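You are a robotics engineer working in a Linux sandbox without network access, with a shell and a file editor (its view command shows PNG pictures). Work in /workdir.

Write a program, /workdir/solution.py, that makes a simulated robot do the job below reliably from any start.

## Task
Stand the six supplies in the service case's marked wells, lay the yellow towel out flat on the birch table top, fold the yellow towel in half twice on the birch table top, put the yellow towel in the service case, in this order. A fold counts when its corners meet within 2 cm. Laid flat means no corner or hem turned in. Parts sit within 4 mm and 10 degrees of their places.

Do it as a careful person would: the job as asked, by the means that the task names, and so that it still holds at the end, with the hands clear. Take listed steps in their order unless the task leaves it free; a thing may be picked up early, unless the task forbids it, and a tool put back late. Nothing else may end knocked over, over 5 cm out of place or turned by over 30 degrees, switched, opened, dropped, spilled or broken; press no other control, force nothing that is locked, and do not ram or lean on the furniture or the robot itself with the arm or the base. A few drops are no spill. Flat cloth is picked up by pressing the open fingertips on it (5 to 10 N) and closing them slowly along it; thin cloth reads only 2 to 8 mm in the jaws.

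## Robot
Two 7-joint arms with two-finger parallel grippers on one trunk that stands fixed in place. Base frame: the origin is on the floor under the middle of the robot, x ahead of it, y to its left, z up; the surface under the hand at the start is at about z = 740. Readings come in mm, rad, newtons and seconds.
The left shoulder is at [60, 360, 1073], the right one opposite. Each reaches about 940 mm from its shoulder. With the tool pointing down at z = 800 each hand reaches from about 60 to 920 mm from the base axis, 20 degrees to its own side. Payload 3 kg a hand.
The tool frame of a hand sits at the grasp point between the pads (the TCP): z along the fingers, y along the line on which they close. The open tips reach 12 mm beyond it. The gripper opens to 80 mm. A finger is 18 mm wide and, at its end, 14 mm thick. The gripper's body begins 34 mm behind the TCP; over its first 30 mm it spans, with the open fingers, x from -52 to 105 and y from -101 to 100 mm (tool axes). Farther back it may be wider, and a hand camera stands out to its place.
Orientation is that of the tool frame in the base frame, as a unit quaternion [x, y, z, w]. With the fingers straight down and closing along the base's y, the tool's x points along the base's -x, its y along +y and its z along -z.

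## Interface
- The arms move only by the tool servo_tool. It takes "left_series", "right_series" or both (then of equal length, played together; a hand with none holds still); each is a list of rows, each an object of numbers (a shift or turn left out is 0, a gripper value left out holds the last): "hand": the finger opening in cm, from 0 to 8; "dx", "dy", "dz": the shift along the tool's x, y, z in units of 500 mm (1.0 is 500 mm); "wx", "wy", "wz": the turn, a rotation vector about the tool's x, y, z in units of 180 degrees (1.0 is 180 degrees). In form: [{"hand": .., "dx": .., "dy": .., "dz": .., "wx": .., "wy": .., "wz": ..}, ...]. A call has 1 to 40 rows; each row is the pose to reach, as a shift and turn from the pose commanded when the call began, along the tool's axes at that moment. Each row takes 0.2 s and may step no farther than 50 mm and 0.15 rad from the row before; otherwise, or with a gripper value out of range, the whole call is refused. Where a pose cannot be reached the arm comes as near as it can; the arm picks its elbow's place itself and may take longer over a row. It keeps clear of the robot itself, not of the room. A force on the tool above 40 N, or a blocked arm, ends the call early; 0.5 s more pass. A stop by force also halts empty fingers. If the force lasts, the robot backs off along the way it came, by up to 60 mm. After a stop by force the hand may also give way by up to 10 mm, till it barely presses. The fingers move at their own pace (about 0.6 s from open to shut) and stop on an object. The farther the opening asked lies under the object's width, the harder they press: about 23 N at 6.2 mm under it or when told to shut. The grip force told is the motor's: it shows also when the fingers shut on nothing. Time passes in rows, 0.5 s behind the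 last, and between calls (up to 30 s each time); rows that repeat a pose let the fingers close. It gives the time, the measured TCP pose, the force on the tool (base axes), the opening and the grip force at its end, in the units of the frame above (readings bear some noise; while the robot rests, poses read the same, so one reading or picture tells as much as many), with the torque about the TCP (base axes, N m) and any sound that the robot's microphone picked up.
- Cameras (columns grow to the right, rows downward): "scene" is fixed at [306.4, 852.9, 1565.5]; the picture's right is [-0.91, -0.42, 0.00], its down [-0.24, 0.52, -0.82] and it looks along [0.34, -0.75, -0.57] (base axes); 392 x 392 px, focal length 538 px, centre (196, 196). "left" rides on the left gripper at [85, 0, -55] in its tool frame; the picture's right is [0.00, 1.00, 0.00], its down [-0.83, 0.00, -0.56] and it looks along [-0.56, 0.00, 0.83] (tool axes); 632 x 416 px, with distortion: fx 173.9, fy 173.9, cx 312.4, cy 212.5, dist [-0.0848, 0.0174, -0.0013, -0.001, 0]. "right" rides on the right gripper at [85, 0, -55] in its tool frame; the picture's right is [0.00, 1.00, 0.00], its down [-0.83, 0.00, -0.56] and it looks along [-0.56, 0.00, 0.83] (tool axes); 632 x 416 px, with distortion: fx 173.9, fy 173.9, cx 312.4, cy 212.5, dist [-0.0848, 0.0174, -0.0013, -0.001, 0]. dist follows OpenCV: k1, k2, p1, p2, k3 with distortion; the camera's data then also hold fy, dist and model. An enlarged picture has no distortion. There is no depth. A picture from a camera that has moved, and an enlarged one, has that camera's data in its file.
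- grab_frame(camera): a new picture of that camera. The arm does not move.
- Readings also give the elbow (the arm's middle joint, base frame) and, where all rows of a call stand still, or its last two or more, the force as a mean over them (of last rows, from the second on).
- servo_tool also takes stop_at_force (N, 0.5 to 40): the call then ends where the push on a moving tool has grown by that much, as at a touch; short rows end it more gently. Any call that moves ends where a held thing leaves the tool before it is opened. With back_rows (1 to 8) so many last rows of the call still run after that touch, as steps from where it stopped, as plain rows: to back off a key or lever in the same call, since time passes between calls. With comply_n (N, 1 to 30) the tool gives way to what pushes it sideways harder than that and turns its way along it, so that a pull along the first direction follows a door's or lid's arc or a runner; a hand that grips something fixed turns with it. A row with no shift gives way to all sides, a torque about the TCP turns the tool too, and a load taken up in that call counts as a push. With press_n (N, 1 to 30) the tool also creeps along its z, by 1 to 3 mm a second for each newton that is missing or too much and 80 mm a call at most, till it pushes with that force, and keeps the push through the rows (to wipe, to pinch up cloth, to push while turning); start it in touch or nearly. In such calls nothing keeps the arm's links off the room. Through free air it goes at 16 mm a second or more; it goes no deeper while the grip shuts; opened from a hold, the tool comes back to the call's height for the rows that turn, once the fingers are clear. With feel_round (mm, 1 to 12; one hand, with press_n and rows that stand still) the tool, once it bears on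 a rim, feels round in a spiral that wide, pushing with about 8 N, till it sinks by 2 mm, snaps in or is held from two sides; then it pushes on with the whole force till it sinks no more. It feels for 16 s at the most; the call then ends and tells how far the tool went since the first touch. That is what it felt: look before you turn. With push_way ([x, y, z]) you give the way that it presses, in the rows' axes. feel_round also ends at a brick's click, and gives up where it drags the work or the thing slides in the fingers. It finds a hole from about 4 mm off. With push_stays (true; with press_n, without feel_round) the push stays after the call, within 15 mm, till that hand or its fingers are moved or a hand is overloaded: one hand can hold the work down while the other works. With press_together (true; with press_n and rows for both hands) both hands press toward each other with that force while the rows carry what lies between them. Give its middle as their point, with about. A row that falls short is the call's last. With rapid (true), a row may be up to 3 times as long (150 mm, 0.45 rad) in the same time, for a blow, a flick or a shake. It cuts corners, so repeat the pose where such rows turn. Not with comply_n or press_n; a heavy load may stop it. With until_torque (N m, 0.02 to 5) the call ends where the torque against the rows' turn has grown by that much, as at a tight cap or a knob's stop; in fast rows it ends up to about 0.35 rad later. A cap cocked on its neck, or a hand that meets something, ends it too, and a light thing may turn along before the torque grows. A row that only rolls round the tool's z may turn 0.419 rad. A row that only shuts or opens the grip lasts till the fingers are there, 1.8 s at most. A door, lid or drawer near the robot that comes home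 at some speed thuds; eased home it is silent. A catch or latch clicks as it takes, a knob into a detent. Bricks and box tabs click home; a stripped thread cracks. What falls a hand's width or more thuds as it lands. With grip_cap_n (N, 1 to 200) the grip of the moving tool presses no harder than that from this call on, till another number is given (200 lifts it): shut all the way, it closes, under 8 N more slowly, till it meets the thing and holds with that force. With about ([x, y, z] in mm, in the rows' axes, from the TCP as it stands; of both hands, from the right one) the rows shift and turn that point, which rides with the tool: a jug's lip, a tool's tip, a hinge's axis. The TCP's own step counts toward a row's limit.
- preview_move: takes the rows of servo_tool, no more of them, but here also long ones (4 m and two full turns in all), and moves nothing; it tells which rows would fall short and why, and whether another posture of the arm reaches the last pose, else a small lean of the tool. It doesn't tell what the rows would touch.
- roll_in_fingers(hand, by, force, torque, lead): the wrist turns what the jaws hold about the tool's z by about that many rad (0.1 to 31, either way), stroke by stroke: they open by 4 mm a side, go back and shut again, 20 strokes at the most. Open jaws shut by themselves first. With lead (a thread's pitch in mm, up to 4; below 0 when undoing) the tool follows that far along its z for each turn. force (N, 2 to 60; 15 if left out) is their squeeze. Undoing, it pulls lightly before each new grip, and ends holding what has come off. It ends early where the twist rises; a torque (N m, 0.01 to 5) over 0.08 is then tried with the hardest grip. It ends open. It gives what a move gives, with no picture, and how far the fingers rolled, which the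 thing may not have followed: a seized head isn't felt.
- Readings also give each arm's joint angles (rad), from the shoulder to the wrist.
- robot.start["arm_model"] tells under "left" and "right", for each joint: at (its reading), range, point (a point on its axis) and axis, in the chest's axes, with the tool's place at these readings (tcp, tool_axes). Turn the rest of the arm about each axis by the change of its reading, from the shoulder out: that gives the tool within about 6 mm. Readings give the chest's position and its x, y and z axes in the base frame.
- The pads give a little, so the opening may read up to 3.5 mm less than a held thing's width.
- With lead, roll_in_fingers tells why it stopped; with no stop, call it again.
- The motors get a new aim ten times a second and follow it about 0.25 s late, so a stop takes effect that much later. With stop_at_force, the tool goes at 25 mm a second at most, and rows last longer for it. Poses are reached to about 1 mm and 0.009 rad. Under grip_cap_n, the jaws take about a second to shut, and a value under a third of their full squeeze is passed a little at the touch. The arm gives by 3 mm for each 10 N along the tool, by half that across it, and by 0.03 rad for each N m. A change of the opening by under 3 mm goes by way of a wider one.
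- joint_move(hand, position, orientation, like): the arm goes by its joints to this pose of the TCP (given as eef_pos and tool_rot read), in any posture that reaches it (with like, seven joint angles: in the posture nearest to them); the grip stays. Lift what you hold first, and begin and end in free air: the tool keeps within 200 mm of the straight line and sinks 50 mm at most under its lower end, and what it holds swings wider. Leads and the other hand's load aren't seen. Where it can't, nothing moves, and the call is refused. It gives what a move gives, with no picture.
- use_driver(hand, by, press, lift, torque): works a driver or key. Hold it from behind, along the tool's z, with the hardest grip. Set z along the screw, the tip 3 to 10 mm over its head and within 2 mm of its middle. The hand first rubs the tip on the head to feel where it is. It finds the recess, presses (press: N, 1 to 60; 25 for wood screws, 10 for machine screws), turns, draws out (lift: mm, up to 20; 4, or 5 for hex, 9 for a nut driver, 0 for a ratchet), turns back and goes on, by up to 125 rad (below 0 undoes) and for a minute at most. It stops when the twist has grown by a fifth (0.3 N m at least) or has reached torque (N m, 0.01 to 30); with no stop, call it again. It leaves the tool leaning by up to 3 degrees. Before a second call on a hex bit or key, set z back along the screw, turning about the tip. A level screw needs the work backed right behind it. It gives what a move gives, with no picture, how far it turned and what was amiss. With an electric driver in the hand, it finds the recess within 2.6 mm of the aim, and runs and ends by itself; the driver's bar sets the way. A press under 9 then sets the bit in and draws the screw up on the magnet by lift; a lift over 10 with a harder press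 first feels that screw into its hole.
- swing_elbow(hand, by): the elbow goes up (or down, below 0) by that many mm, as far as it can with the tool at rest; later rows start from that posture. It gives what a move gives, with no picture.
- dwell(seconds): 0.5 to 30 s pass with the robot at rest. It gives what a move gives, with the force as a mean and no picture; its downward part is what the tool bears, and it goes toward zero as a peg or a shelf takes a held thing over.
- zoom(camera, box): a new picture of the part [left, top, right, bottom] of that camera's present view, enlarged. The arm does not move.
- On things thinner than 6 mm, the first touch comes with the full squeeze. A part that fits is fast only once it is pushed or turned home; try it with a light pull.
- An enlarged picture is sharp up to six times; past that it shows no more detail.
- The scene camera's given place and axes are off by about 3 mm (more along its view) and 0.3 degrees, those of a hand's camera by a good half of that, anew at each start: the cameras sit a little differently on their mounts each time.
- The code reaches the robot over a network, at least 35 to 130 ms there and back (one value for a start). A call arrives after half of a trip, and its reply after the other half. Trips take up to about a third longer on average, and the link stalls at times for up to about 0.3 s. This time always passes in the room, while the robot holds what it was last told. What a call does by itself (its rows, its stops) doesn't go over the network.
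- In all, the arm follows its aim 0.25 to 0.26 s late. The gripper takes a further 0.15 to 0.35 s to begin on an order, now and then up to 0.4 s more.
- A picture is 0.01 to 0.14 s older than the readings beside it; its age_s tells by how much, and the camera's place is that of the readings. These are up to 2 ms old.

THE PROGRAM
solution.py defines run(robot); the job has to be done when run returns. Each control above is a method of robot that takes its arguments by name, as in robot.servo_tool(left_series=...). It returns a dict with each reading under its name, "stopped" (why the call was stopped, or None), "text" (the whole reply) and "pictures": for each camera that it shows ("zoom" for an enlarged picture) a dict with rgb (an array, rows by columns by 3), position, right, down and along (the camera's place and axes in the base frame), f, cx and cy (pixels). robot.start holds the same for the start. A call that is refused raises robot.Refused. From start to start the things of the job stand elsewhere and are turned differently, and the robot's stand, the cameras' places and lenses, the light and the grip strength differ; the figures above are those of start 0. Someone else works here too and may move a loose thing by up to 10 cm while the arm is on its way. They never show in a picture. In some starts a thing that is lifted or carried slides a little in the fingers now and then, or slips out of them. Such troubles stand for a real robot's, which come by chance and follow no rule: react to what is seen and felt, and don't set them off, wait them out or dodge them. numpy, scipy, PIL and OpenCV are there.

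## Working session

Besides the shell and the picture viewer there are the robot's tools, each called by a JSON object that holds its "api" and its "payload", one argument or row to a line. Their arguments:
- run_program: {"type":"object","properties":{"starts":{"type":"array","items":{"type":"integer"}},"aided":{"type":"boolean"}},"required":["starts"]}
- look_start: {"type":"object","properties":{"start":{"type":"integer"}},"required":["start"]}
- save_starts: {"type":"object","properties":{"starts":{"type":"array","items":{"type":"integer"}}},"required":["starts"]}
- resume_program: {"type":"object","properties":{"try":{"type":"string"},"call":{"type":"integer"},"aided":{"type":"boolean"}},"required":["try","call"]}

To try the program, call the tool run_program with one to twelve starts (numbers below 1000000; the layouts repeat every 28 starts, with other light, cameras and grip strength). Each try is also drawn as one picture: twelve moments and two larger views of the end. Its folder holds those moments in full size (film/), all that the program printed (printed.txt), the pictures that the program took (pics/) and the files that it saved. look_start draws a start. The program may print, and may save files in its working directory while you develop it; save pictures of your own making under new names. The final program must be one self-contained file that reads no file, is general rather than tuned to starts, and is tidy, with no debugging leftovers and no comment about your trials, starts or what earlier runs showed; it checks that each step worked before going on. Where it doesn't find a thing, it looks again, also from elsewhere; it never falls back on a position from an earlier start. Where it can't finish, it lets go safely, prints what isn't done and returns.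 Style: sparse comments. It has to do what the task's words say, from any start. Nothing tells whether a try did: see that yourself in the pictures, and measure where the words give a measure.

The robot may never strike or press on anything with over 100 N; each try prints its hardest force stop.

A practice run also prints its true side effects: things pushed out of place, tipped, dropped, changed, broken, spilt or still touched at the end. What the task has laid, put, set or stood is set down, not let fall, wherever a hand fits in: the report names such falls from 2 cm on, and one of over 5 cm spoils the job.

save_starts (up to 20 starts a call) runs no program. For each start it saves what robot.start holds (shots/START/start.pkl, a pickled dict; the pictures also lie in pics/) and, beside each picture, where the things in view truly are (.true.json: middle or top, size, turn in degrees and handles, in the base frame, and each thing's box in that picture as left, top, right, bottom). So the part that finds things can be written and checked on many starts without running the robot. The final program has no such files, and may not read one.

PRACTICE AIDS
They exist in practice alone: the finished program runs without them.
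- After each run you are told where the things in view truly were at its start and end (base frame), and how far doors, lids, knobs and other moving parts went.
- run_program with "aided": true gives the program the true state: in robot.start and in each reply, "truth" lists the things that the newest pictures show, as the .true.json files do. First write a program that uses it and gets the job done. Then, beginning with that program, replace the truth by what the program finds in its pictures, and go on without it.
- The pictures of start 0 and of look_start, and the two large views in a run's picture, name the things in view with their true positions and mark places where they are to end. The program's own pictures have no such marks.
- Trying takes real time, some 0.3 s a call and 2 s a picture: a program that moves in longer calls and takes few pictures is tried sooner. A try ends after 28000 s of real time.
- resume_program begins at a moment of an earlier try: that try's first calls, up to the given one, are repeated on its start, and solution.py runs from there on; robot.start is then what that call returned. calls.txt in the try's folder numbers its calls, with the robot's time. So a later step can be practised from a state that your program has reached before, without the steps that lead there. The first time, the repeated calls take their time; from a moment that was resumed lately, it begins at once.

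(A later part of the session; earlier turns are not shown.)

View /workdir/v/a.png

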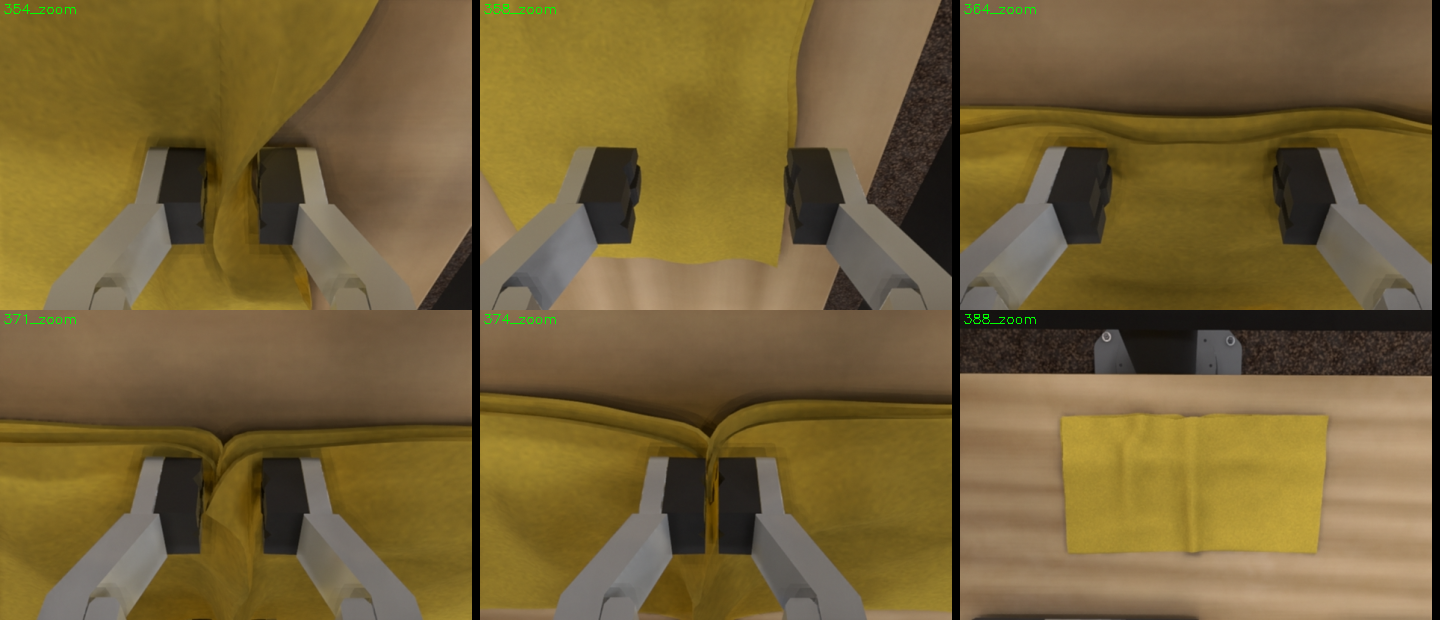

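```bash
cd /workdir && cat mk.sh && wc -l src/*.py && cat src/g_fold.py
```

```text
cd /workdir; cat src/a_motion.py src/b_vision.py src/c_find.py src/d_supplies.py src/e_outline.py src/f_towel.py src/g_fold.py src/h_main.py src/dbg.py src/cal.py src/$1.py > solution.py; python3 -c "import ast;ast.parse(open('solution.py').read())"
   215 src/a_motion.py
   127 src/b_vision.py
    74 src/base0.py
   159 src/c_find.py
     1 src/cal.py
   335 src/d_supplies.py
   101 src/dbg.py
    10 src/e0.py
    35 src/e1.py
     6 src/e10.py
    14 src/e11.py
    15 src/e12.py
    19 src/e13.py
    21 src/e14.py
    19 src/e15.py
    25 src/e16.py
    15 src/e17.py
    20 src/e18.py
    18 src/e19.py
    26 src/e2.py
     3 src/e20.py
    23 src/e21.py
    21 src/e22.py
    38 src/e23.py
    45 src/e24.py
    23 src/e25.py
    34 src/e26.py
    25 src/e27.py
    41 src/e28.py
    23 src/e29.py
    36 src/e3.py
     5 src/e30.py
     6 src/e31.py
    31 src/e32.py
    18 src/e33.py
    13 src/e34.py
    13 src/e35.py
    12 src/e36.py
    19 src/e4.py
    13 src/e5.py
    34 src/e6.py
    16 src/e7.py
    14 src/e8.py
    20 src/e9.py
    92 src/e_outline.py
   376 src/f_towel.py
   173 src/g_fold.py
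    44 src/h_main.py
  2466 total
def strip(outline):
    """The middle of the halved towel, the heading from its hems to its fold, and its width."""
    spine, hems = outline.side(vec(1, 0)).tip, outline.side(vec(-1, 0)).tip
    return (spine + hems) / 2, heading(spine - hems), norm(spine - hems)


class Folder(Towel):
    def straddle(self, poses):
        """Brings the open hands down to their poses, one after the other."""
        for hand in sorted(HANDS, key=lambda h: poses[h][0][0] + 40 * SIDE[h]):
            p, r, gap = poses[hand]
            if norm(self.rig.at(hand) - p) > 70:
                self.hover(hand, p + 60 * UP + 25 * r[:, 0], r, gap)
                self.rig.move(hand, p + 45 * UP, r, gap)
            self.rig.move(hand, p, r, gap, step=20)
        return all(norm(self.rig.at(h) - poses[h][0]) < 5 for h in HANDS)

    def comb(self, end, y, leans=(0, 0)):
        """Lifts the ridge and draws the hanging halves in over the table's edge, so that their hems trail."""
        centre, half, turn = self.span()

        def pose(x, z, tilt=0):
            return bar(vec(self.edge + x, y), CLOTH + z, half, 0, tilt, leans=leans)

        log(' grip', [self.rig.gap(h) for h in HANDS], wrists(self.rig)); rel(self.rig)
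        self.where = vec(self.edge + end - 55, y)
        return (self.holds() and self.both(bar(centre, CLOTH + 190, half, turn, leans=leans), step=20)
                and self.both(bar(vec(self.edge + 160, centre[1]), CLOTH + 190, half, leans=leans), pose(160, 190),
                              pose(-26, 180, -28), step=25, turn=0.1, hold=5)
                and not rel(self.rig, ' hang')
                and self.both(pose(-26, 76, -28), pose(84, 36, -15), pose(end, 6), step=12) and self.holds()
                and not rel(self.rig, ' land' + wrists(self.rig)))

    def halve(self, outline):
        """Pinches up both ends of the middle line and lets the halves hang from it."""
        rig, sides = self.rig, {h: outline.side(vec(0, SIDE[h])) for h in HANDS}
        if not self.straddle({h: (vec(s.tip + 16 * s.inward, CLOTH + 6), ori(heading(s.inward)), 48) for h, s in sides.items()}):
            return False
        for force in (6, 7, 9):
            empty = [h for h in HANDS if not self.grips(h)]
            if empty and all(self.descend(h, vec(rig.aim[h][0][:2], CLOTH), rig.aim[h][1], 48) for h in empty if force > 6):
                self.pinch(empty, 48, force)
        if not self.comb(172, 0):
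            return False
        return self.both(*[{h: (rig.aim[h][0] + by, None, 22) for h in HANDS}
                           for by in ((0, 0, 0), (0, 0, 0), (34, 0, 3), (34, 0, 60))], step=10)

    def line_up(self, outline, place):
        """Slides the folded towel there under the open fingertips, and sets it square to the table."""
        rig = self.rig
        rig.park("left")
        self.hover("right", vec(outline.middle, CLOTH + 40), ori(heading(-outline.side(vec(1, 0)).inward)), 80)
        rig.move("right", vec(outline.middle, CLOTH + 6), step=15)
        if self.bear(right=5):
            rig.move("right", vec(place, rig.aim["right"][0][2]), ori(), step=6, turn=0.07)
        self.where = rig.at("right")[:2]

    def plough(self, hand, tip, inward, depth, rest):
        """One fingertip pins the cloth behind its edge; the other, flush with the table, pushes all layers up against it."""
        rig, r = self.rig, ori(heading(inward) + 90, 0, -2.8)
        sweep = [(vec(tip + (depth - gap / 2) * inward, CLOTH + 6), r, gap) for gap in np.arange(rest, depth + 13, 3.6)[::-1]]
        rig.park(OTHER[hand])
        self.hover(hand, sweep[0][0] + 50 * UP, *sweep[0][1:])
        rig.move(hand, *sweep[0], step=15)
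        if not self.bear(**{hand: 6}):
            return False
        sunk = (rig.aim[hand][0] - sweep[0][0])[2]
        return not rig.play({hand: [(p + sunk * UP, r, gap) for p, r, gap in sweep + sweep[-1:] * 3]})

    def gather(self, last):
        """Both hands slide the cloth under their fingertips till the opening is this."""
        rig = self.rig
        for ease in np.linspace(1, 0.6, 8):
            count = max(int(abs(rig.gap(h) - last) / 3.9) for h in HANDS) + 1
            if self.bear(left=4.5 * ease, right=8 * ease) and not rig.play(
                    {h: [(*rig.aim[h], gap) for gap in vec(np.linspace(rig.gap(h), last, count)[1:], last, last)] for h in HANDS}):
                return True
        return False

    def take_ridge(self, middle, line, width, rest):
        """Pinches up both ends of the middle line. The lower hem only rises with the upper one where it was rucked before."""
        def pose(z, gap=None):
            return bar(middle + 4 * toward(line), CLOTH + z, width / 2 - 14, line - 90, gap=gap, leans=(3, 4))

        rig = self.rig
        self.plough("right", middle - width / 2 * toward(line), toward(line), 42, rest)
        closeup(rig)
        self.release(40)
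        closeup(rig)
        if not self.straddle(pose(5, 45)):
            return False
        rel(rig, wrists(rig)); closeup(rig)
        if self.gather(16):
            rel(rig, [rig.gap(h) for h in HANDS].__repr__()); closeup(rig)
            rig.go({h: (rig.aim[h][0] + 0.25 * rig.force(h)[2] * UP, None, 3) for h in HANDS}, hold=5)
            self.both(pose(12), step=3, hold=3)
            log(' ridge', [(rig.gap(h), rig.last[h + '_grasp_force']) for h in HANDS]); closeup(rig)
            if all(3.8 < rig.gap(h) < 11 for h in HANDS):
                return True
        self.both(pose(3), pose(3, 14), step=3, hold=3)
        self.gather(48)
        return False

    def quarter(self, outline):
        for rest in (14, 14, 9, 9, 5, 5):
            middle, line, width = strip(outline)
            place = vec(self.edge + 120, 70)
            log('  strip', (middle - place).round(1), round(line, 1))
            if norm(middle - place) > 25 or abs(line) > 12:
                self.line_up(outline, place)
            elif self.take_ridge(middle, line, width, rest):
                return self.comb(200, 45, (8, 2))
            self.release(24)
            outline = self.overview()
            if not self.folded(outline, 317, 14, 0.92):
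                break
        return False

    def take_folded(self, outline, depth):
        """Grips the corner where both folds meet."""
        spine = outline.side(vec(1, 0))
        shut = self.plough("left", spine.tip + (spine.worth / 2 - 17) * toward(heading(spine.inward) - 90), spine.inward, depth, 0)
        state(self.rig, ' taken', 'left'); closeup(self.rig, ['left'])
        return shut and 2.5 < self.rig.gap("left") < 20

    def draw_in(self):
        """Draws the towel slantwise over the case's near wall, which keeps it square, and lets its corner down."""
        rig, way, line = self.rig, [], self.case.yaw + 23
        leans = [ori(line - 90, lean) for lean in (-16, -8, 0, 10, 20)]
        r = next((r for r in leans if in_reach("left", vec(self.case(50, 12), RIM), r)), leans[-1])
        for back, z in ((222, 58), (135, 58), (65, 50), (0, 24)):
            p = vec(self.case(50, 12) - back * toward(line), FLOOR + z)
            while clearance(p, r, 26, self.obstacles) < 5:
                p += UP
            way.append((p, r, None))
        self.where = self.case(0, -43)
        if not rig.path({"left": way}, step=8):
            state(rig, ' in', 'left')
            rig.play({"left": [(p + (gap / 2 - 4) * vec(toward(line), 0), r, gap) for gap in (8, 12, 16, 20, 24, 24, 24)]})

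    def folded(self, outline, length, slack, fill):
        """Layers that do not meet make the outline too large or leave gaps at its corners."""
        size = outline.size()
        log(' folded?', size.round(1), round(outline.area / size.prod(), 3), pairs(self.rig))
        return (abs(size - [159, length]) < slack).all() and outline.area > fill * size.prod()

    def fold(self):
        """Spreads the towel and folds it twice; False if a fold went wrong."""
        outline = self.spread()
        self.tail, self.layered = vec(-1.5, -1.5), True
        for step, length in ((self.halve, 317), (self.quarter, 159)):
            done = step(outline)
            self.release(24)
            outline = self.overview()
            if not (self.folded(outline, length, 12, 0.93) and done):
                return False
        return True

    def pack(self):
        place = self.case(-220, -138)
        for depth in (42, 42, 42, 45, 48, 52, 56):
            outline = self.overview()
            local = self.case.local(outline.points)
            if not self.folded(outline, 159, 14, 0.9):
                break
            if local[:, 0].max() > -104:
                return abs(local - [0, -43]).max() < 113
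            if norm(outline.middle - place) > 14:
                self.line_up(outline, place)
            elif self.take_folded(outline, depth):
                self.draw_in()
            self.release(24)
        return False
```

```bash
cd /workdir && cat src/f_towel.py src/h_main.py
```

```text
CLOTH = TABLE + TIP + 1.7
Pinch = namedtuple("Pinch", "place axes opening swing")


def bar(centre, z, half, turn=0.0, tilt=0.0, gap=None, yaws=(90, 90), leans=(0, 0)):
    """Both hands on a line that is turned from the y axis; yaws and leans point their fingers toward each other."""
    swing = Rot.from_rotvec(-np.radians(tilt) * vec(toward(turn + 90), 0)).as_matrix()
    return {h: (vec(centre + SIDE[h] * half * toward(turn + 90), z), swing @ ori(turn - SIDE[h] * yaw, lean), gap)
            for h, yaw, lean in zip(HANDS, yaws, leans)}


def table_edge(eyes):
    """How far ahead the light table top begins."""
    view = eyes.look_from("right", vec(420, -100, TABLE + 380), 0, vec(300, -100, TABLE), 180)
    places = grid(vec(300, -100), 150, 2)
    light = np.median(view.read(np.float32(view.rgb[..., 0]), lifted(places, TABLE)), 1)
    return places[np.gradient(light).argmax(), 0, 0]


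class Towel:
    def __init__(self, rig, eyes, case, obstacles):
        self.rig, self.eyes, self.case, self.obstacles = rig, eyes, case, obstacles
        self.edge, y = table_edge(eyes), case(0, -338)[1]
        log('edge', self.edge, case(-375, 0)[0])
        self.zone = vec(max(492 - 45 * ramp(-y, 290, 390), self.edge + 195), y)
        self.where = case(-30, -330)
        self.swing = dict.fromkeys(HANDS, 0)
        self.tail = toward(125)
        self.tried = []
        self.layered = False
        self.dice = np.random.default_rng(0)

    def overview(self):
        for spot in [self.where, self.zone] + [self.case(p) for p in ((-230, -100), (0, -60), (120, -330), (-230, 200))]:
            for _ in range(3):
                hand = "left" if spot[1] > 100 else "right"
                eye = vec(max(spot[0], 380), spot[1], TABLE + 400)
                outline = Outline(self.eyes.look_from(hand, eye, 0, vec(spot, TABLE), 280))
                if outline.area < 6000:
                    break
                moved, spot = norm(outline.middle - spot), outline.middle
                if outline.whole and moved + outline.radius < 220:
                    self.where = spot
                    outline = Outline(self.eyes.look(hand, vec(spot, TABLE), outline.radius + 15))
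                    note(self.rig, outline)
                    return outline
        raise Failed("the towel was not found")

    def both(self, *poses, **options):
        self.rig.path({h: [pose[h] for pose in poses] for h in HANDS}, **options)
        return all(norm(self.rig.at(h) - poses[-1][h][0]) < 12 for h in HANDS)

    def grips(self, hand):
        return 0.7 < self.rig.gap(hand) < 25

    def holds(self):
        return all(self.grips(h) for h in HANDS)

    def span(self):
        left, right = self.rig.aim["left"][0], self.rig.aim["right"][0]
        return (left + right)[:2] / 2, norm(left - right) / 2, wrap(heading(left - right) - 90)

    def press(self, hands, force, gap=None, hold=0):
        down = (-UP @ self.rig.aim[hands[0]][1]).tolist()
        options = {"push_way": down} if len(hands) == 1 and down[2] < 0.99 else {}
        return self.rig.go({h: (None, None, gap) for h in hands}, hold=hold, press_n=force, **options)

    def touch(self, hands, force, gap=None):
        return any(not self.press(hands, force, gap, hold=4) for _ in range(3))

    def bear(self, **forces):
        """Sinks the fingertips in short steps till each hand rests on the cloth with about its force."""
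        rig = self.rig
        for _ in range(10):
            missing = {h: force - rig.force(h)[2] for h, force in forces.items()}
            if max(map(abs, missing.values())) < 1.2:
                break
            rig.go({h: (rig.aim[h][0] - np.clip(0.36 * m, -3, 3) * UP, None, None) for h, m in missing.items()}, hold=2)
        log('  bear', [(float(rig.at(h)[2]), float(rig.force(h)[2])) for h in forces])
        return all(rig.force(h)[2] > force / 3 and rig.at(h)[2] < CLOTH + 25 for h, force in forces.items())

    def descend(self, hand, p, r, opening):
        self.rig.path({hand: [(None, None, opening), (p + 50 * UP, r, opening), (p + 7 * UP, r, opening)]}, step=25)
        return norm(self.rig.at(hand) - p - 7 * UP) < 8

    def pinch(self, hands, opening, force):
        for _ in range(3):
            if self.touch(hands, force, opening) and not self.press(hands, force, 0):
                for h in hands: log(' pinch', h, force, angles(self.rig.aim[h][1]).round(), self.rig.at(h).round(), self.rig.gap(h))
                return all(self.grips(h) for h in hands)
        return False

    def graze(self, hand, pose):
        """Shuts the fingers ever lower over the cloth till they catch its top layer."""
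        for z in (11, 8.5, 6, 4, 2):
            self.rig.path({hand: [(pose.place + 22 * UP, pose.axes, None), (None, None, pose.opening),
                                  (pose.place + z * UP, None, None)]}, step=15, hold=1)
            self.rig.move(hand, gap=0)
            if self.grips(hand):
                log(' pinch', hand, f'0.{z:02.0f}', [], self.rig.gap(hand))
                return True
        return False

    def fits(self, hand, p, r, gap):
        return (p[0] > self.edge + 45 and in_reach(hand, p, r) and in_reach(hand, p + 110 * UP, r)
                and clearance(p, r, gap, self.obstacles) > 4)

    def in_case(self, p):
        return (abs(self.case.local(p)) < [100, 145]).all()

    def hover(self, hand, p, r, gap):
        """Goes to a pose over the towel, high enough to pass the supplies."""
        self.rig.travel(hand, p, r, gap, height=CLOTH + (100 if self.case.local(self.rig.at(hand))[1] < -150 else 130))

    def corner_pose(self, hand, hold):
        """Where and how a hand can pinch behind a corner, and how far it is swung from the corner's line; or None."""
        options = itertools.product((48, 60, 75) if self.layered else (36, 46, 58), (0, 22, -22, 45, -45), (0, 10, -10, 19, -20, -30))
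        for depth, swing, lean in sorted(options, key=lambda o: 4 * o[0] + abs(o[1]) + abs(o[2])):
            line = heading(hold.inward)
            p = vec(hold.tip + depth * hold.inward - 17 * np.sin(np.radians(2 * swing)) * toward(line + 90), CLOTH + abs(lean) / 9)
            p += 9 * UP * self.in_case(p)
            if self.fits(hand, p, ori(line + swing, lean), 56):
                return Pinch(p, ori(line + swing, lean), 56, swing)
        return None

    def hem_pose(self, hand, hold, along, outline):
        """At a square corner, a pinch whose ridge runs along the hem leaves the towel its full width."""
        across = toward(heading(along) + 90)
        across = across * np.sign(across @ hold.inward)
        run, depth = ((outline.points - hold.tip) @ np.c_[along, across]).T
        rim = [run[abs(depth - d) < 4].min(initial=99) for d in (10, 39, 68)]
        for lean in (0, 10, 19, -12, -24) if max(rim) < 32 else ():
            p = vec(hold.tip + 39 * across + max(rim[0] + 14, rim[1] + 12, rim[2] + 4) * along, CLOTH + abs(lean) / 9)
            if self.fits(hand, p, ori(heading(along), lean), 48):
                return Pinch(p, ori(heading(along), lean), 48, None)
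        return None

    def take(self, hand, hold, outline, along=None, lightest=6):
        """Looks at a corner again from close by and pinches it; with no force, only its top layer."""
        def plan():
            return (along is not None and self.hem_pose(hand, hold, outline.hem(hold.tip, along), outline)
                    or self.corner_pose(hand, hold))

        pose = plan()
        for force in ((0, 4, 8, 10) if self.layered or not lightest else (lightest, 8, 10)) * bool(pose):
            self.hover(hand, pose.place + 110 * UP, pose.axes, 80)
            outline = Outline(self.eyes.look(hand, vec(hold.tip, TABLE), 125))
            outline.points = outline.points[norm(outline.points - hold.tip) < 95]
            if len(outline.points) < 60:
                break
            hold = outline.farthest(-hold.inward)
            log('  seen', hold.tip.round(), off(self.rig, hold.tip))
            pose = plan() if force < 10 else self.corner_pose(hand, hold)
            if not pose or not self.descend(hand, pose.place + 15 * UP * (not force), pose.axes, pose.opening):
                break
            self.swing[hand] = pose.swing
            if self.pinch([hand], pose.opening, force) if force else self.graze(hand, pose):
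                return True
        return False

    def release(self, opening):
        """Opens the hands, but only low over the table."""
        rig = self.rig
        aloft = [h for h in HANDS if self.grips(h) and rig.at(h)[2] > CLOTH + 45]
        if aloft:
            inward = vec(self.edge + 150 - np.mean([rig.at(h)[0] for h in aloft]), 0, 0)
            spots = {h: rig.aim[h][0] + inward for h in aloft}
            rig.path({h: [(p, ori(angles(rig.aim[h][1])[0], 7), None), (vec(p[:2], CLOTH + 20), None, None)]
                      for h, p in spots.items()}, step=20)
        low = [h for h in HANDS if rig.at(h)[2] < CLOTH + 100]
        if low:
            rig.go({h: (None, None, max(opening, rig.gap(h))) for h in low}, hold=1)
            rig.go({h: (rig.aim[h][0] + 50 * UP, None, None) for h in low}, step=20)
        if len(low) == 2 and self.span()[1] < 125:
            apart = vec(20 * toward(self.span()[2] + 90) + [0, 70], 0)
            rig.go({h: (rig.aim[h][0] + SIDE[h] * apart + 90 * UP, None, None) for h in low})

    def draw_out(self, outline):
        """One hand hangs the towel out by a corner and trails it; the other takes its far end and is returned."""
        rig, x = self.rig, self.edge + 180
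        options = [(c.worth + (c.tip @ self.tail + norm(c.tip - outline.points.mean(0))) / 55 + self.dice.normal(0, 0.15), (hand, c))
                   for hand in HANDS for c in outline.corners() if self.corner_pose(hand, c)]
        if not options:
            raise Failed("the towel lies out of reach")
        first, hold = first_choice(options)[1]
        second, side = OTHER[first], SIDE[first]
        rig.park(second)
        if not self.take(first, hold, outline, None, 0):
            self.tail = toward(heading(self.tail) + 110)
            return None
        r = ori(self.swing[first] / 2 - 80 * side, 15)
        rig.move(first, vec(rig.at(first)[:2], CLOTH + (330 if self.in_case(rig.at(first)) else 110)), step=20)
        rig.path({first: rig.arc(first, vec(x, -190 * side, CLOTH + 420), r, height=0)}, step=25, hold=5)
        rig.move(first, vec(x, 240 * side, CLOTH + 15), r, step=25)
        eye, spot = vec(x, -190 * side, TABLE + 380), vec(x, -110 * side, TABLE)
        outline = Outline(self.eyes.look_from(second, eye, 0, spot, 200, alone=False))
        note(rig, outline)
        self.where, self.tail = vec(x, 80 * side), vec(0, -side)
        hold = outline.point(self.tail)
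        ready = self.grips(first) and outline.area > 3000 and hold.tip[1] * side < -40
        return second if ready and self.take(second, hold, outline, toward(heading(hold.inward) + 42 * side)) else None

    def take_heap(self, outline):
        """Held by opposite corners, the towel is trailed as a triangle; one hand then changes over to its tip."""
        rig, keeper = self.rig, self.draw_out(outline)
        if not keeper:
            return None
        free = OTHER[keeper]
        side = SIDE[free]
        yaws = [125 if self.swing[h] is None else 90 for h in HANDS]
        half = self.tauten(vec(self.edge + 160, 55 * side), 125, 200, yaws)
        if not self.holds() or half < 150:
            return -1 if self.holds() else None
        course = [(-22, 260, -35), (-22, 90, -30), (85, 70, -20), (215, 25, 0)]
        poses = [bar(vec(self.edge + x, 55 * side), CLOTH + z, half - 10, 0, tilt, yaws=yaws) for x, z, tilt in course]
        if not (self.both(poses[0], step=20, hold=4) and self.both(*poses[1:], step=18)):
            return None
        rig.move(free, gap=62, hold=1)
        rig.go({free: (rig.aim[free][0] + 70 * UP, None, None), keeper: (None, ori(angles(rig.aim[keeper][1])[0], 14), None)}, step=20)
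        eye, spot = vec(self.edge + 80, 200 * side, TABLE + 330), vec(self.edge + 120, 40 * side, TABLE)
        self.where, self.tail = vec(self.edge + 180, 55 * side), np.zeros(2)
        for last in (False, True):
            outline = Outline(self.eyes.look_from(free, eye, -45 * side, spot, 180, alone=False))
            note(rig, outline)
            hold = outline.point(unit([-1, -0.25 * side]))
            overhang = self.edge + 32 - hold.tip[0]
            if last or overhang < 0:
                break
            rig.shift(keeper, vec(0, -side * min(40 + 1.8 * overhang, 150), 0), step=15)
        ready = self.grips(keeper) and outline.area > 3000
        return -1 if ready and self.take(free, hold, outline, unit(rig.at(keeper)[:2] - hold.tip), 5) else None

    def best_hem(self, outline):
        """The side that is most like a whole hem, and not one that has just been tried."""
        corners, options, nearly_flat = outline.vertices(), [], outline.area > 0.95 * TOWEL ** 2
        for a, b in zip(corners, corners[1:] + corners[:1]):
            length, along = norm(a.tip - b.tip), unit(b.tip - a.tip)
            worth = np.clip([a.worth, b.worth], 0, 0.7).sum() - max(abs(length - TOWEL) - 8, 0) / 40
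            for way, holds in ((-1, {"left": a, "right": b}), (1, {"left": b, "right": a})):
                turn = wrap(heading(holds["left"].tip - holds["right"].tip) - 90)
                if -108 < turn < 38 and 215 < length < 340 and all(self.corner_pose(h, holds[h]) for h in HANDS):
                    bonus = 0.5 * (way > 0 if worth > 1.1 else turn < -55) + 1.3 * (way > 0 and nearly_flat)
                    bonus -= (1 + nearly_flat) * sum(along @ t > 0.8 for t in self.tried)
                    options.append((worth + bonus + self.dice.normal(0, 0.05), (holds, way, turn, along)))
        log('  options', [(round(float(o[0]), 1), o[1][1], round(o[1][2])) for o in options])
        return first_choice(options)

    def take_hem(self, outline, holds, way, turn, along):
        log(' hem', way, round(turn), round(norm(holds['left'].tip - holds['right'].tip)))
        first, second = HANDS if turn > 15 else HANDS[::-1]
        self.tried.append(along)
        self.rig.park(second)
        if not self.take(first, holds[first], outline, toward(turn - 90 * SIDE[first])):
            return None
        p, r = self.rig.aim[first]
        if angles(r)[1] < -5:
            for slack in (0, 20, 40, 60):
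                pose = p + vec(slack * toward(turn - 90 * SIDE[first]), 8), ori(angles(r)[0])
                if in_reach(first, *pose) and clearance(*pose, 0, self.obstacles) > 3:
                    self.rig.move(first, *pose, step=12)
                    break
        return way if self.take(second, holds[second], outline, toward(turn - 90 * SIDE[second])) else None

    def tauten(self, home, least, most, yaws=(90, 90)):
        """Lifts the towel to hang over home and draws the hands apart till it pulls; gives half their distance."""
        centre, half, turn = self.span()
        half = np.clip(half - 15, least, most - 28)
        self.rig.go({h: (vec(self.rig.at(h)[:2], CLOTH + 85), None, None) for h in HANDS}, step=20)
        self.both(*[bar(centre + t * (home - centre), CLOTH + 85 + 235 * t ** 1.3, half, (1 - t) * turn, yaws=yaws)
                    for t in (0.3, 0.6, 1)], step=30, hold=3)
        self.both(bar(home, CLOTH + 320, most, yaws=yaws), step=1.5, stop_at_force=3)
        log(' taut', round(2 * self.span()[1]), self.rig.gap('left'), self.rig.gap('right'), list(self.swing.values())); rel(self.rig)
        return max(self.span()[1] - 2, least)

    def lay(self, way):
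        """Trails the towel by a taut hem, toward the robot (-1) or in over the table's edge (1)."""
        rig, (middle, y) = self.rig, self.zone
        half = self.tauten(vec(430, max(y, -300)), 108, 158)
        if not self.holds():
            return
        gathered = [h for h in HANDS if self.swing[h] is not None]
        yaws = [90 + ramp(half, 95, 125) * np.clip(40 * way - SIDE[h] * self.swing[h], -55, 55) if h in gathered else 90
                for h in HANDS]

        def pose(x, z, tilt, aside=0, lean=6 * ramp(-y * way, 300, 380)):
            return bar(vec(x, y + aside + 0.7 * max(146 - half, 0)), CLOTH + z, half, 0, tilt, yaws=yaws, leans=(lean, 0))

        def reached(limit, *rest):
            return next((x for x in np.linspace(limit, 450, 50) if all(in_reach(h, *p[:2]) for h, p in pose(x, *rest).items())), 450)

        end = reached(middle + 117 * way, 50, -7 * way)
        if way < 0:
            lean, drop = 22 * ramp(-y, 150, 330), 290 if gathered else 262
            start = reached(self.edge + 550, drop, 35, -20, lean)
            course = [(start - 30, 310, 35, -20, lean), (start, drop, 35, -20, lean), (start - 100, drop - 40, 30, -20, lean)]
        else:
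            start, aside = self.edge - 18, max(-340 - y, 0)
            course = [(start, 320, -35, aside), (start, 190, -35, aside), (start + 70, 180, -30), (start + 160, 170, -25)]
        if (self.both(pose(*course[0]), step=20, hold=4)
                and self.both(*[pose(*c) for c in course[1:]], pose(end - 38 * way, 42, 22 * way), step=16, hold=2)
                and self.both(pose(end - 48 * way, 14, 20 * way), pose(end - 52 * way, 6, -7 * way), step=6)):
            self.land(way, pose(end, 0, 0))
            self.where, self.tail, self.tried = vec(end - 117 * way, y), np.zeros(2), [vec(0, way)]

    def land(self, way, level):
        """The leading fingers open with the strip beyond the ridge and pull out the slack; then all four iron the ridge."""
        rig = self.rig
        self.touch(HANDS, 5)
        self.touch(HANDS, 5, 52)
        for _ in range(3):
            if not rig.go({h: (vec(p[:2] + [0, 5 * SIDE[h]], rig.aim[h][0][2]), None, None) for h, (p, _, _) in level.items()},
                          step=6, press_n=3):
                break
        rig.go({h: (vec(rig.aim[h][0][:2], CLOTH + 1), level[h][1], None) for h in HANDS}, turn=0.04)
        self.touch(HANDS, 5)
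        self.touch(HANDS, 5, 76)

    def smooth(self, tip, inward):
        """One fingertip pins the cloth while the other sweeps outward from it, which turns out a curled corner or hem."""
        rig, pin = self.rig, tip + 70 * inward
        for span, lean, hand, flip in itertools.product((80, 68, 56), (0, -15, 15, -28), HANDS[::-1], (1, -1)):
            r = ori(heading(inward) - 90 * flip, lean, -1.2 * flip)
            stroke = [(vec(pin - (gap / 2 + 7) * inward, CLOTH + abs(lean) / 9), r, gap) for gap in range(8, span + 1, 6)]
            if all(self.fits(hand, *pose) for pose in (stroke[0], stroke[-1])):
                rig.park(OTHER[hand])
                self.hover(hand, stroke[0][0] + 25 * UP, r, 8)
                rig.move(hand, stroke[0][0] + 3 * UP, r, step=12)
                self.press([hand], 5, hold=3)
                sunk = (rig.aim[hand][0] - stroke[0][0])[2]
                rig.play({hand: [(p + (sunk + 0.008 * gap) * UP, r, gap) for p, r, gap in stroke + stroke[-1:] * 2]})
                log('  smooth', hand, lean, span, off(rig, tip), round(sunk, 1), rig.force(hand), rig.last[hand + '_moment'])
                rig.shift(hand, 30 * UP, step=15)
                return

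    def curls(self, outline):
        """How high each corner stands up from the table, from its shift when seen from elsewhere."""
        eye = vec(outline.middle + [0, 220], TABLE + 400)
        tips = np.array([c.tip for c in Outline(self.eyes.look_from("right", eye, 0, vec(outline.middle, TABLE), 200)).vertices()])
        heights = [2 * (c.tip - tips[norm(tips - c.tip).argmin()])[1] for c in outline.vertices()]
        log('  curls', [(off(self.rig, c.tip), round(z)) for c, z in zip(outline.vertices(), heights)])
        return np.array(heights)

    def spread(self):
        """Lays the towel out again and again till it lies flat; gives its outline."""
        smoothed, hopeful = False, True
        for turn in range(20):
            outline = self.overview()
            share, corners = outline.area / TOWEL ** 2, outline.vertices()
            faults = [c for c in corners if c.worth < 0.5] + list(outline.dents())
            shortest = min(norm(a.tip - b.tip) for a, b in zip(corners, corners[1:] + corners[:1]))
            log('  worth', [(off(self.rig, c.tip), round(float(c.worth), 1)) for c in corners], len(faults), round(shortest))
            if not faults and share > 0.97 - 0.001 * turn and shortest > 308 - 0.7 * turn:
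                heights = self.curls(outline)
                # The near left corner ends up on top of the folded towel, so one that stays curled has to go elsewhere.
                if heights[np.argmax([c.tip @ [-1, 1] for c in corners])] > 9 + 0.4 * turn:
                    self.tried = [vec(0, 1), vec(0, -1)] * 2
                else:
                    faults = [] if smoothed else list(itertools.compress(corners, heights > 17))
                    if not faults:
                        return outline
            if faults and share > 0.92 and not smoothed:
                for tip, inward, _ in faults:
                    self.smooth(tip, inward)
                smoothed = True
                continue
            if turn:
                self.layered = not hopeful and share < 0.53 and not (self.layered and turn % 3 == 0)
            worth, hem = self.best_hem(outline)
            smoothed, hopeful = False, hem and share > 0.52 and worth > (-0.6 if share > 0.7 else 0.6)
            way = self.take_hem(outline, *hem) if hopeful else self.take_heap(outline)
            if way:
                self.lay(way)
            self.release(62)
        raise Failed("the towel would not lie flat")



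def calibrate(rig, eyes):
    waiting = HANDS
    for x, y in ((350, 200), (380, 130), (350, 330), (420, 450)):
        spots = {h: vec(x, y * SIDE[h], TABLE + 110) for h in waiting}
        rig.path({h: rig.arc(h, p, ori(0, -10), 80) + [(p, None, None)] for h, p in spots.items()})
        waiting = [h for h in waiting if not eyes.calibrate(h)]
        if not waiting:
            break


def clear_hands(rig):
    """Sets down what a hand still holds, then takes both hands out of the way."""
    for hand in HANDS:
        if rig.gap(hand) > 0.7 and rig.last[hand + "_grasp_force"] > 5:
            rig.move(hand, vec(rig.at(hand)[:2], CLOTH + 10), step=5, stop_at_force=4)
            rig.move(hand, gap=rig.gap(hand) + 12)
    for hand in HANDS:
        rig.park(hand)


def run(robot):
    rig = Rig(robot)
    eyes = Eyes(rig)
    undone = ["standing the supplies in their wells", "laying the towel flat, folding it twice and putting it in the case"]
    try:
        calibrate(rig, eyes)
        supplies = Supplies(rig, eyes)
        supplies.locate_case()
        supplies.stow()
        del undone[0]
        towel = Folder(rig, eyes, supplies.case, supplies.obstacles(None))
        for _ in range(6):
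            if towel.fold():
                supplies.stow()
                towel.case, towel.obstacles = supplies.case, supplies.obstacles(None)
                if towel.pack():
                    break
        else:
            raise Failed("the towel did not stay neatly folded")
        print("Done: the supplies stand in their wells and the folded towel lies in the case.")
    except (Failed, robot.Refused) as trouble:
        print(f"Not done: {'; '.join(undone)} ({trouble}).")
    clear_hands(rig)
```

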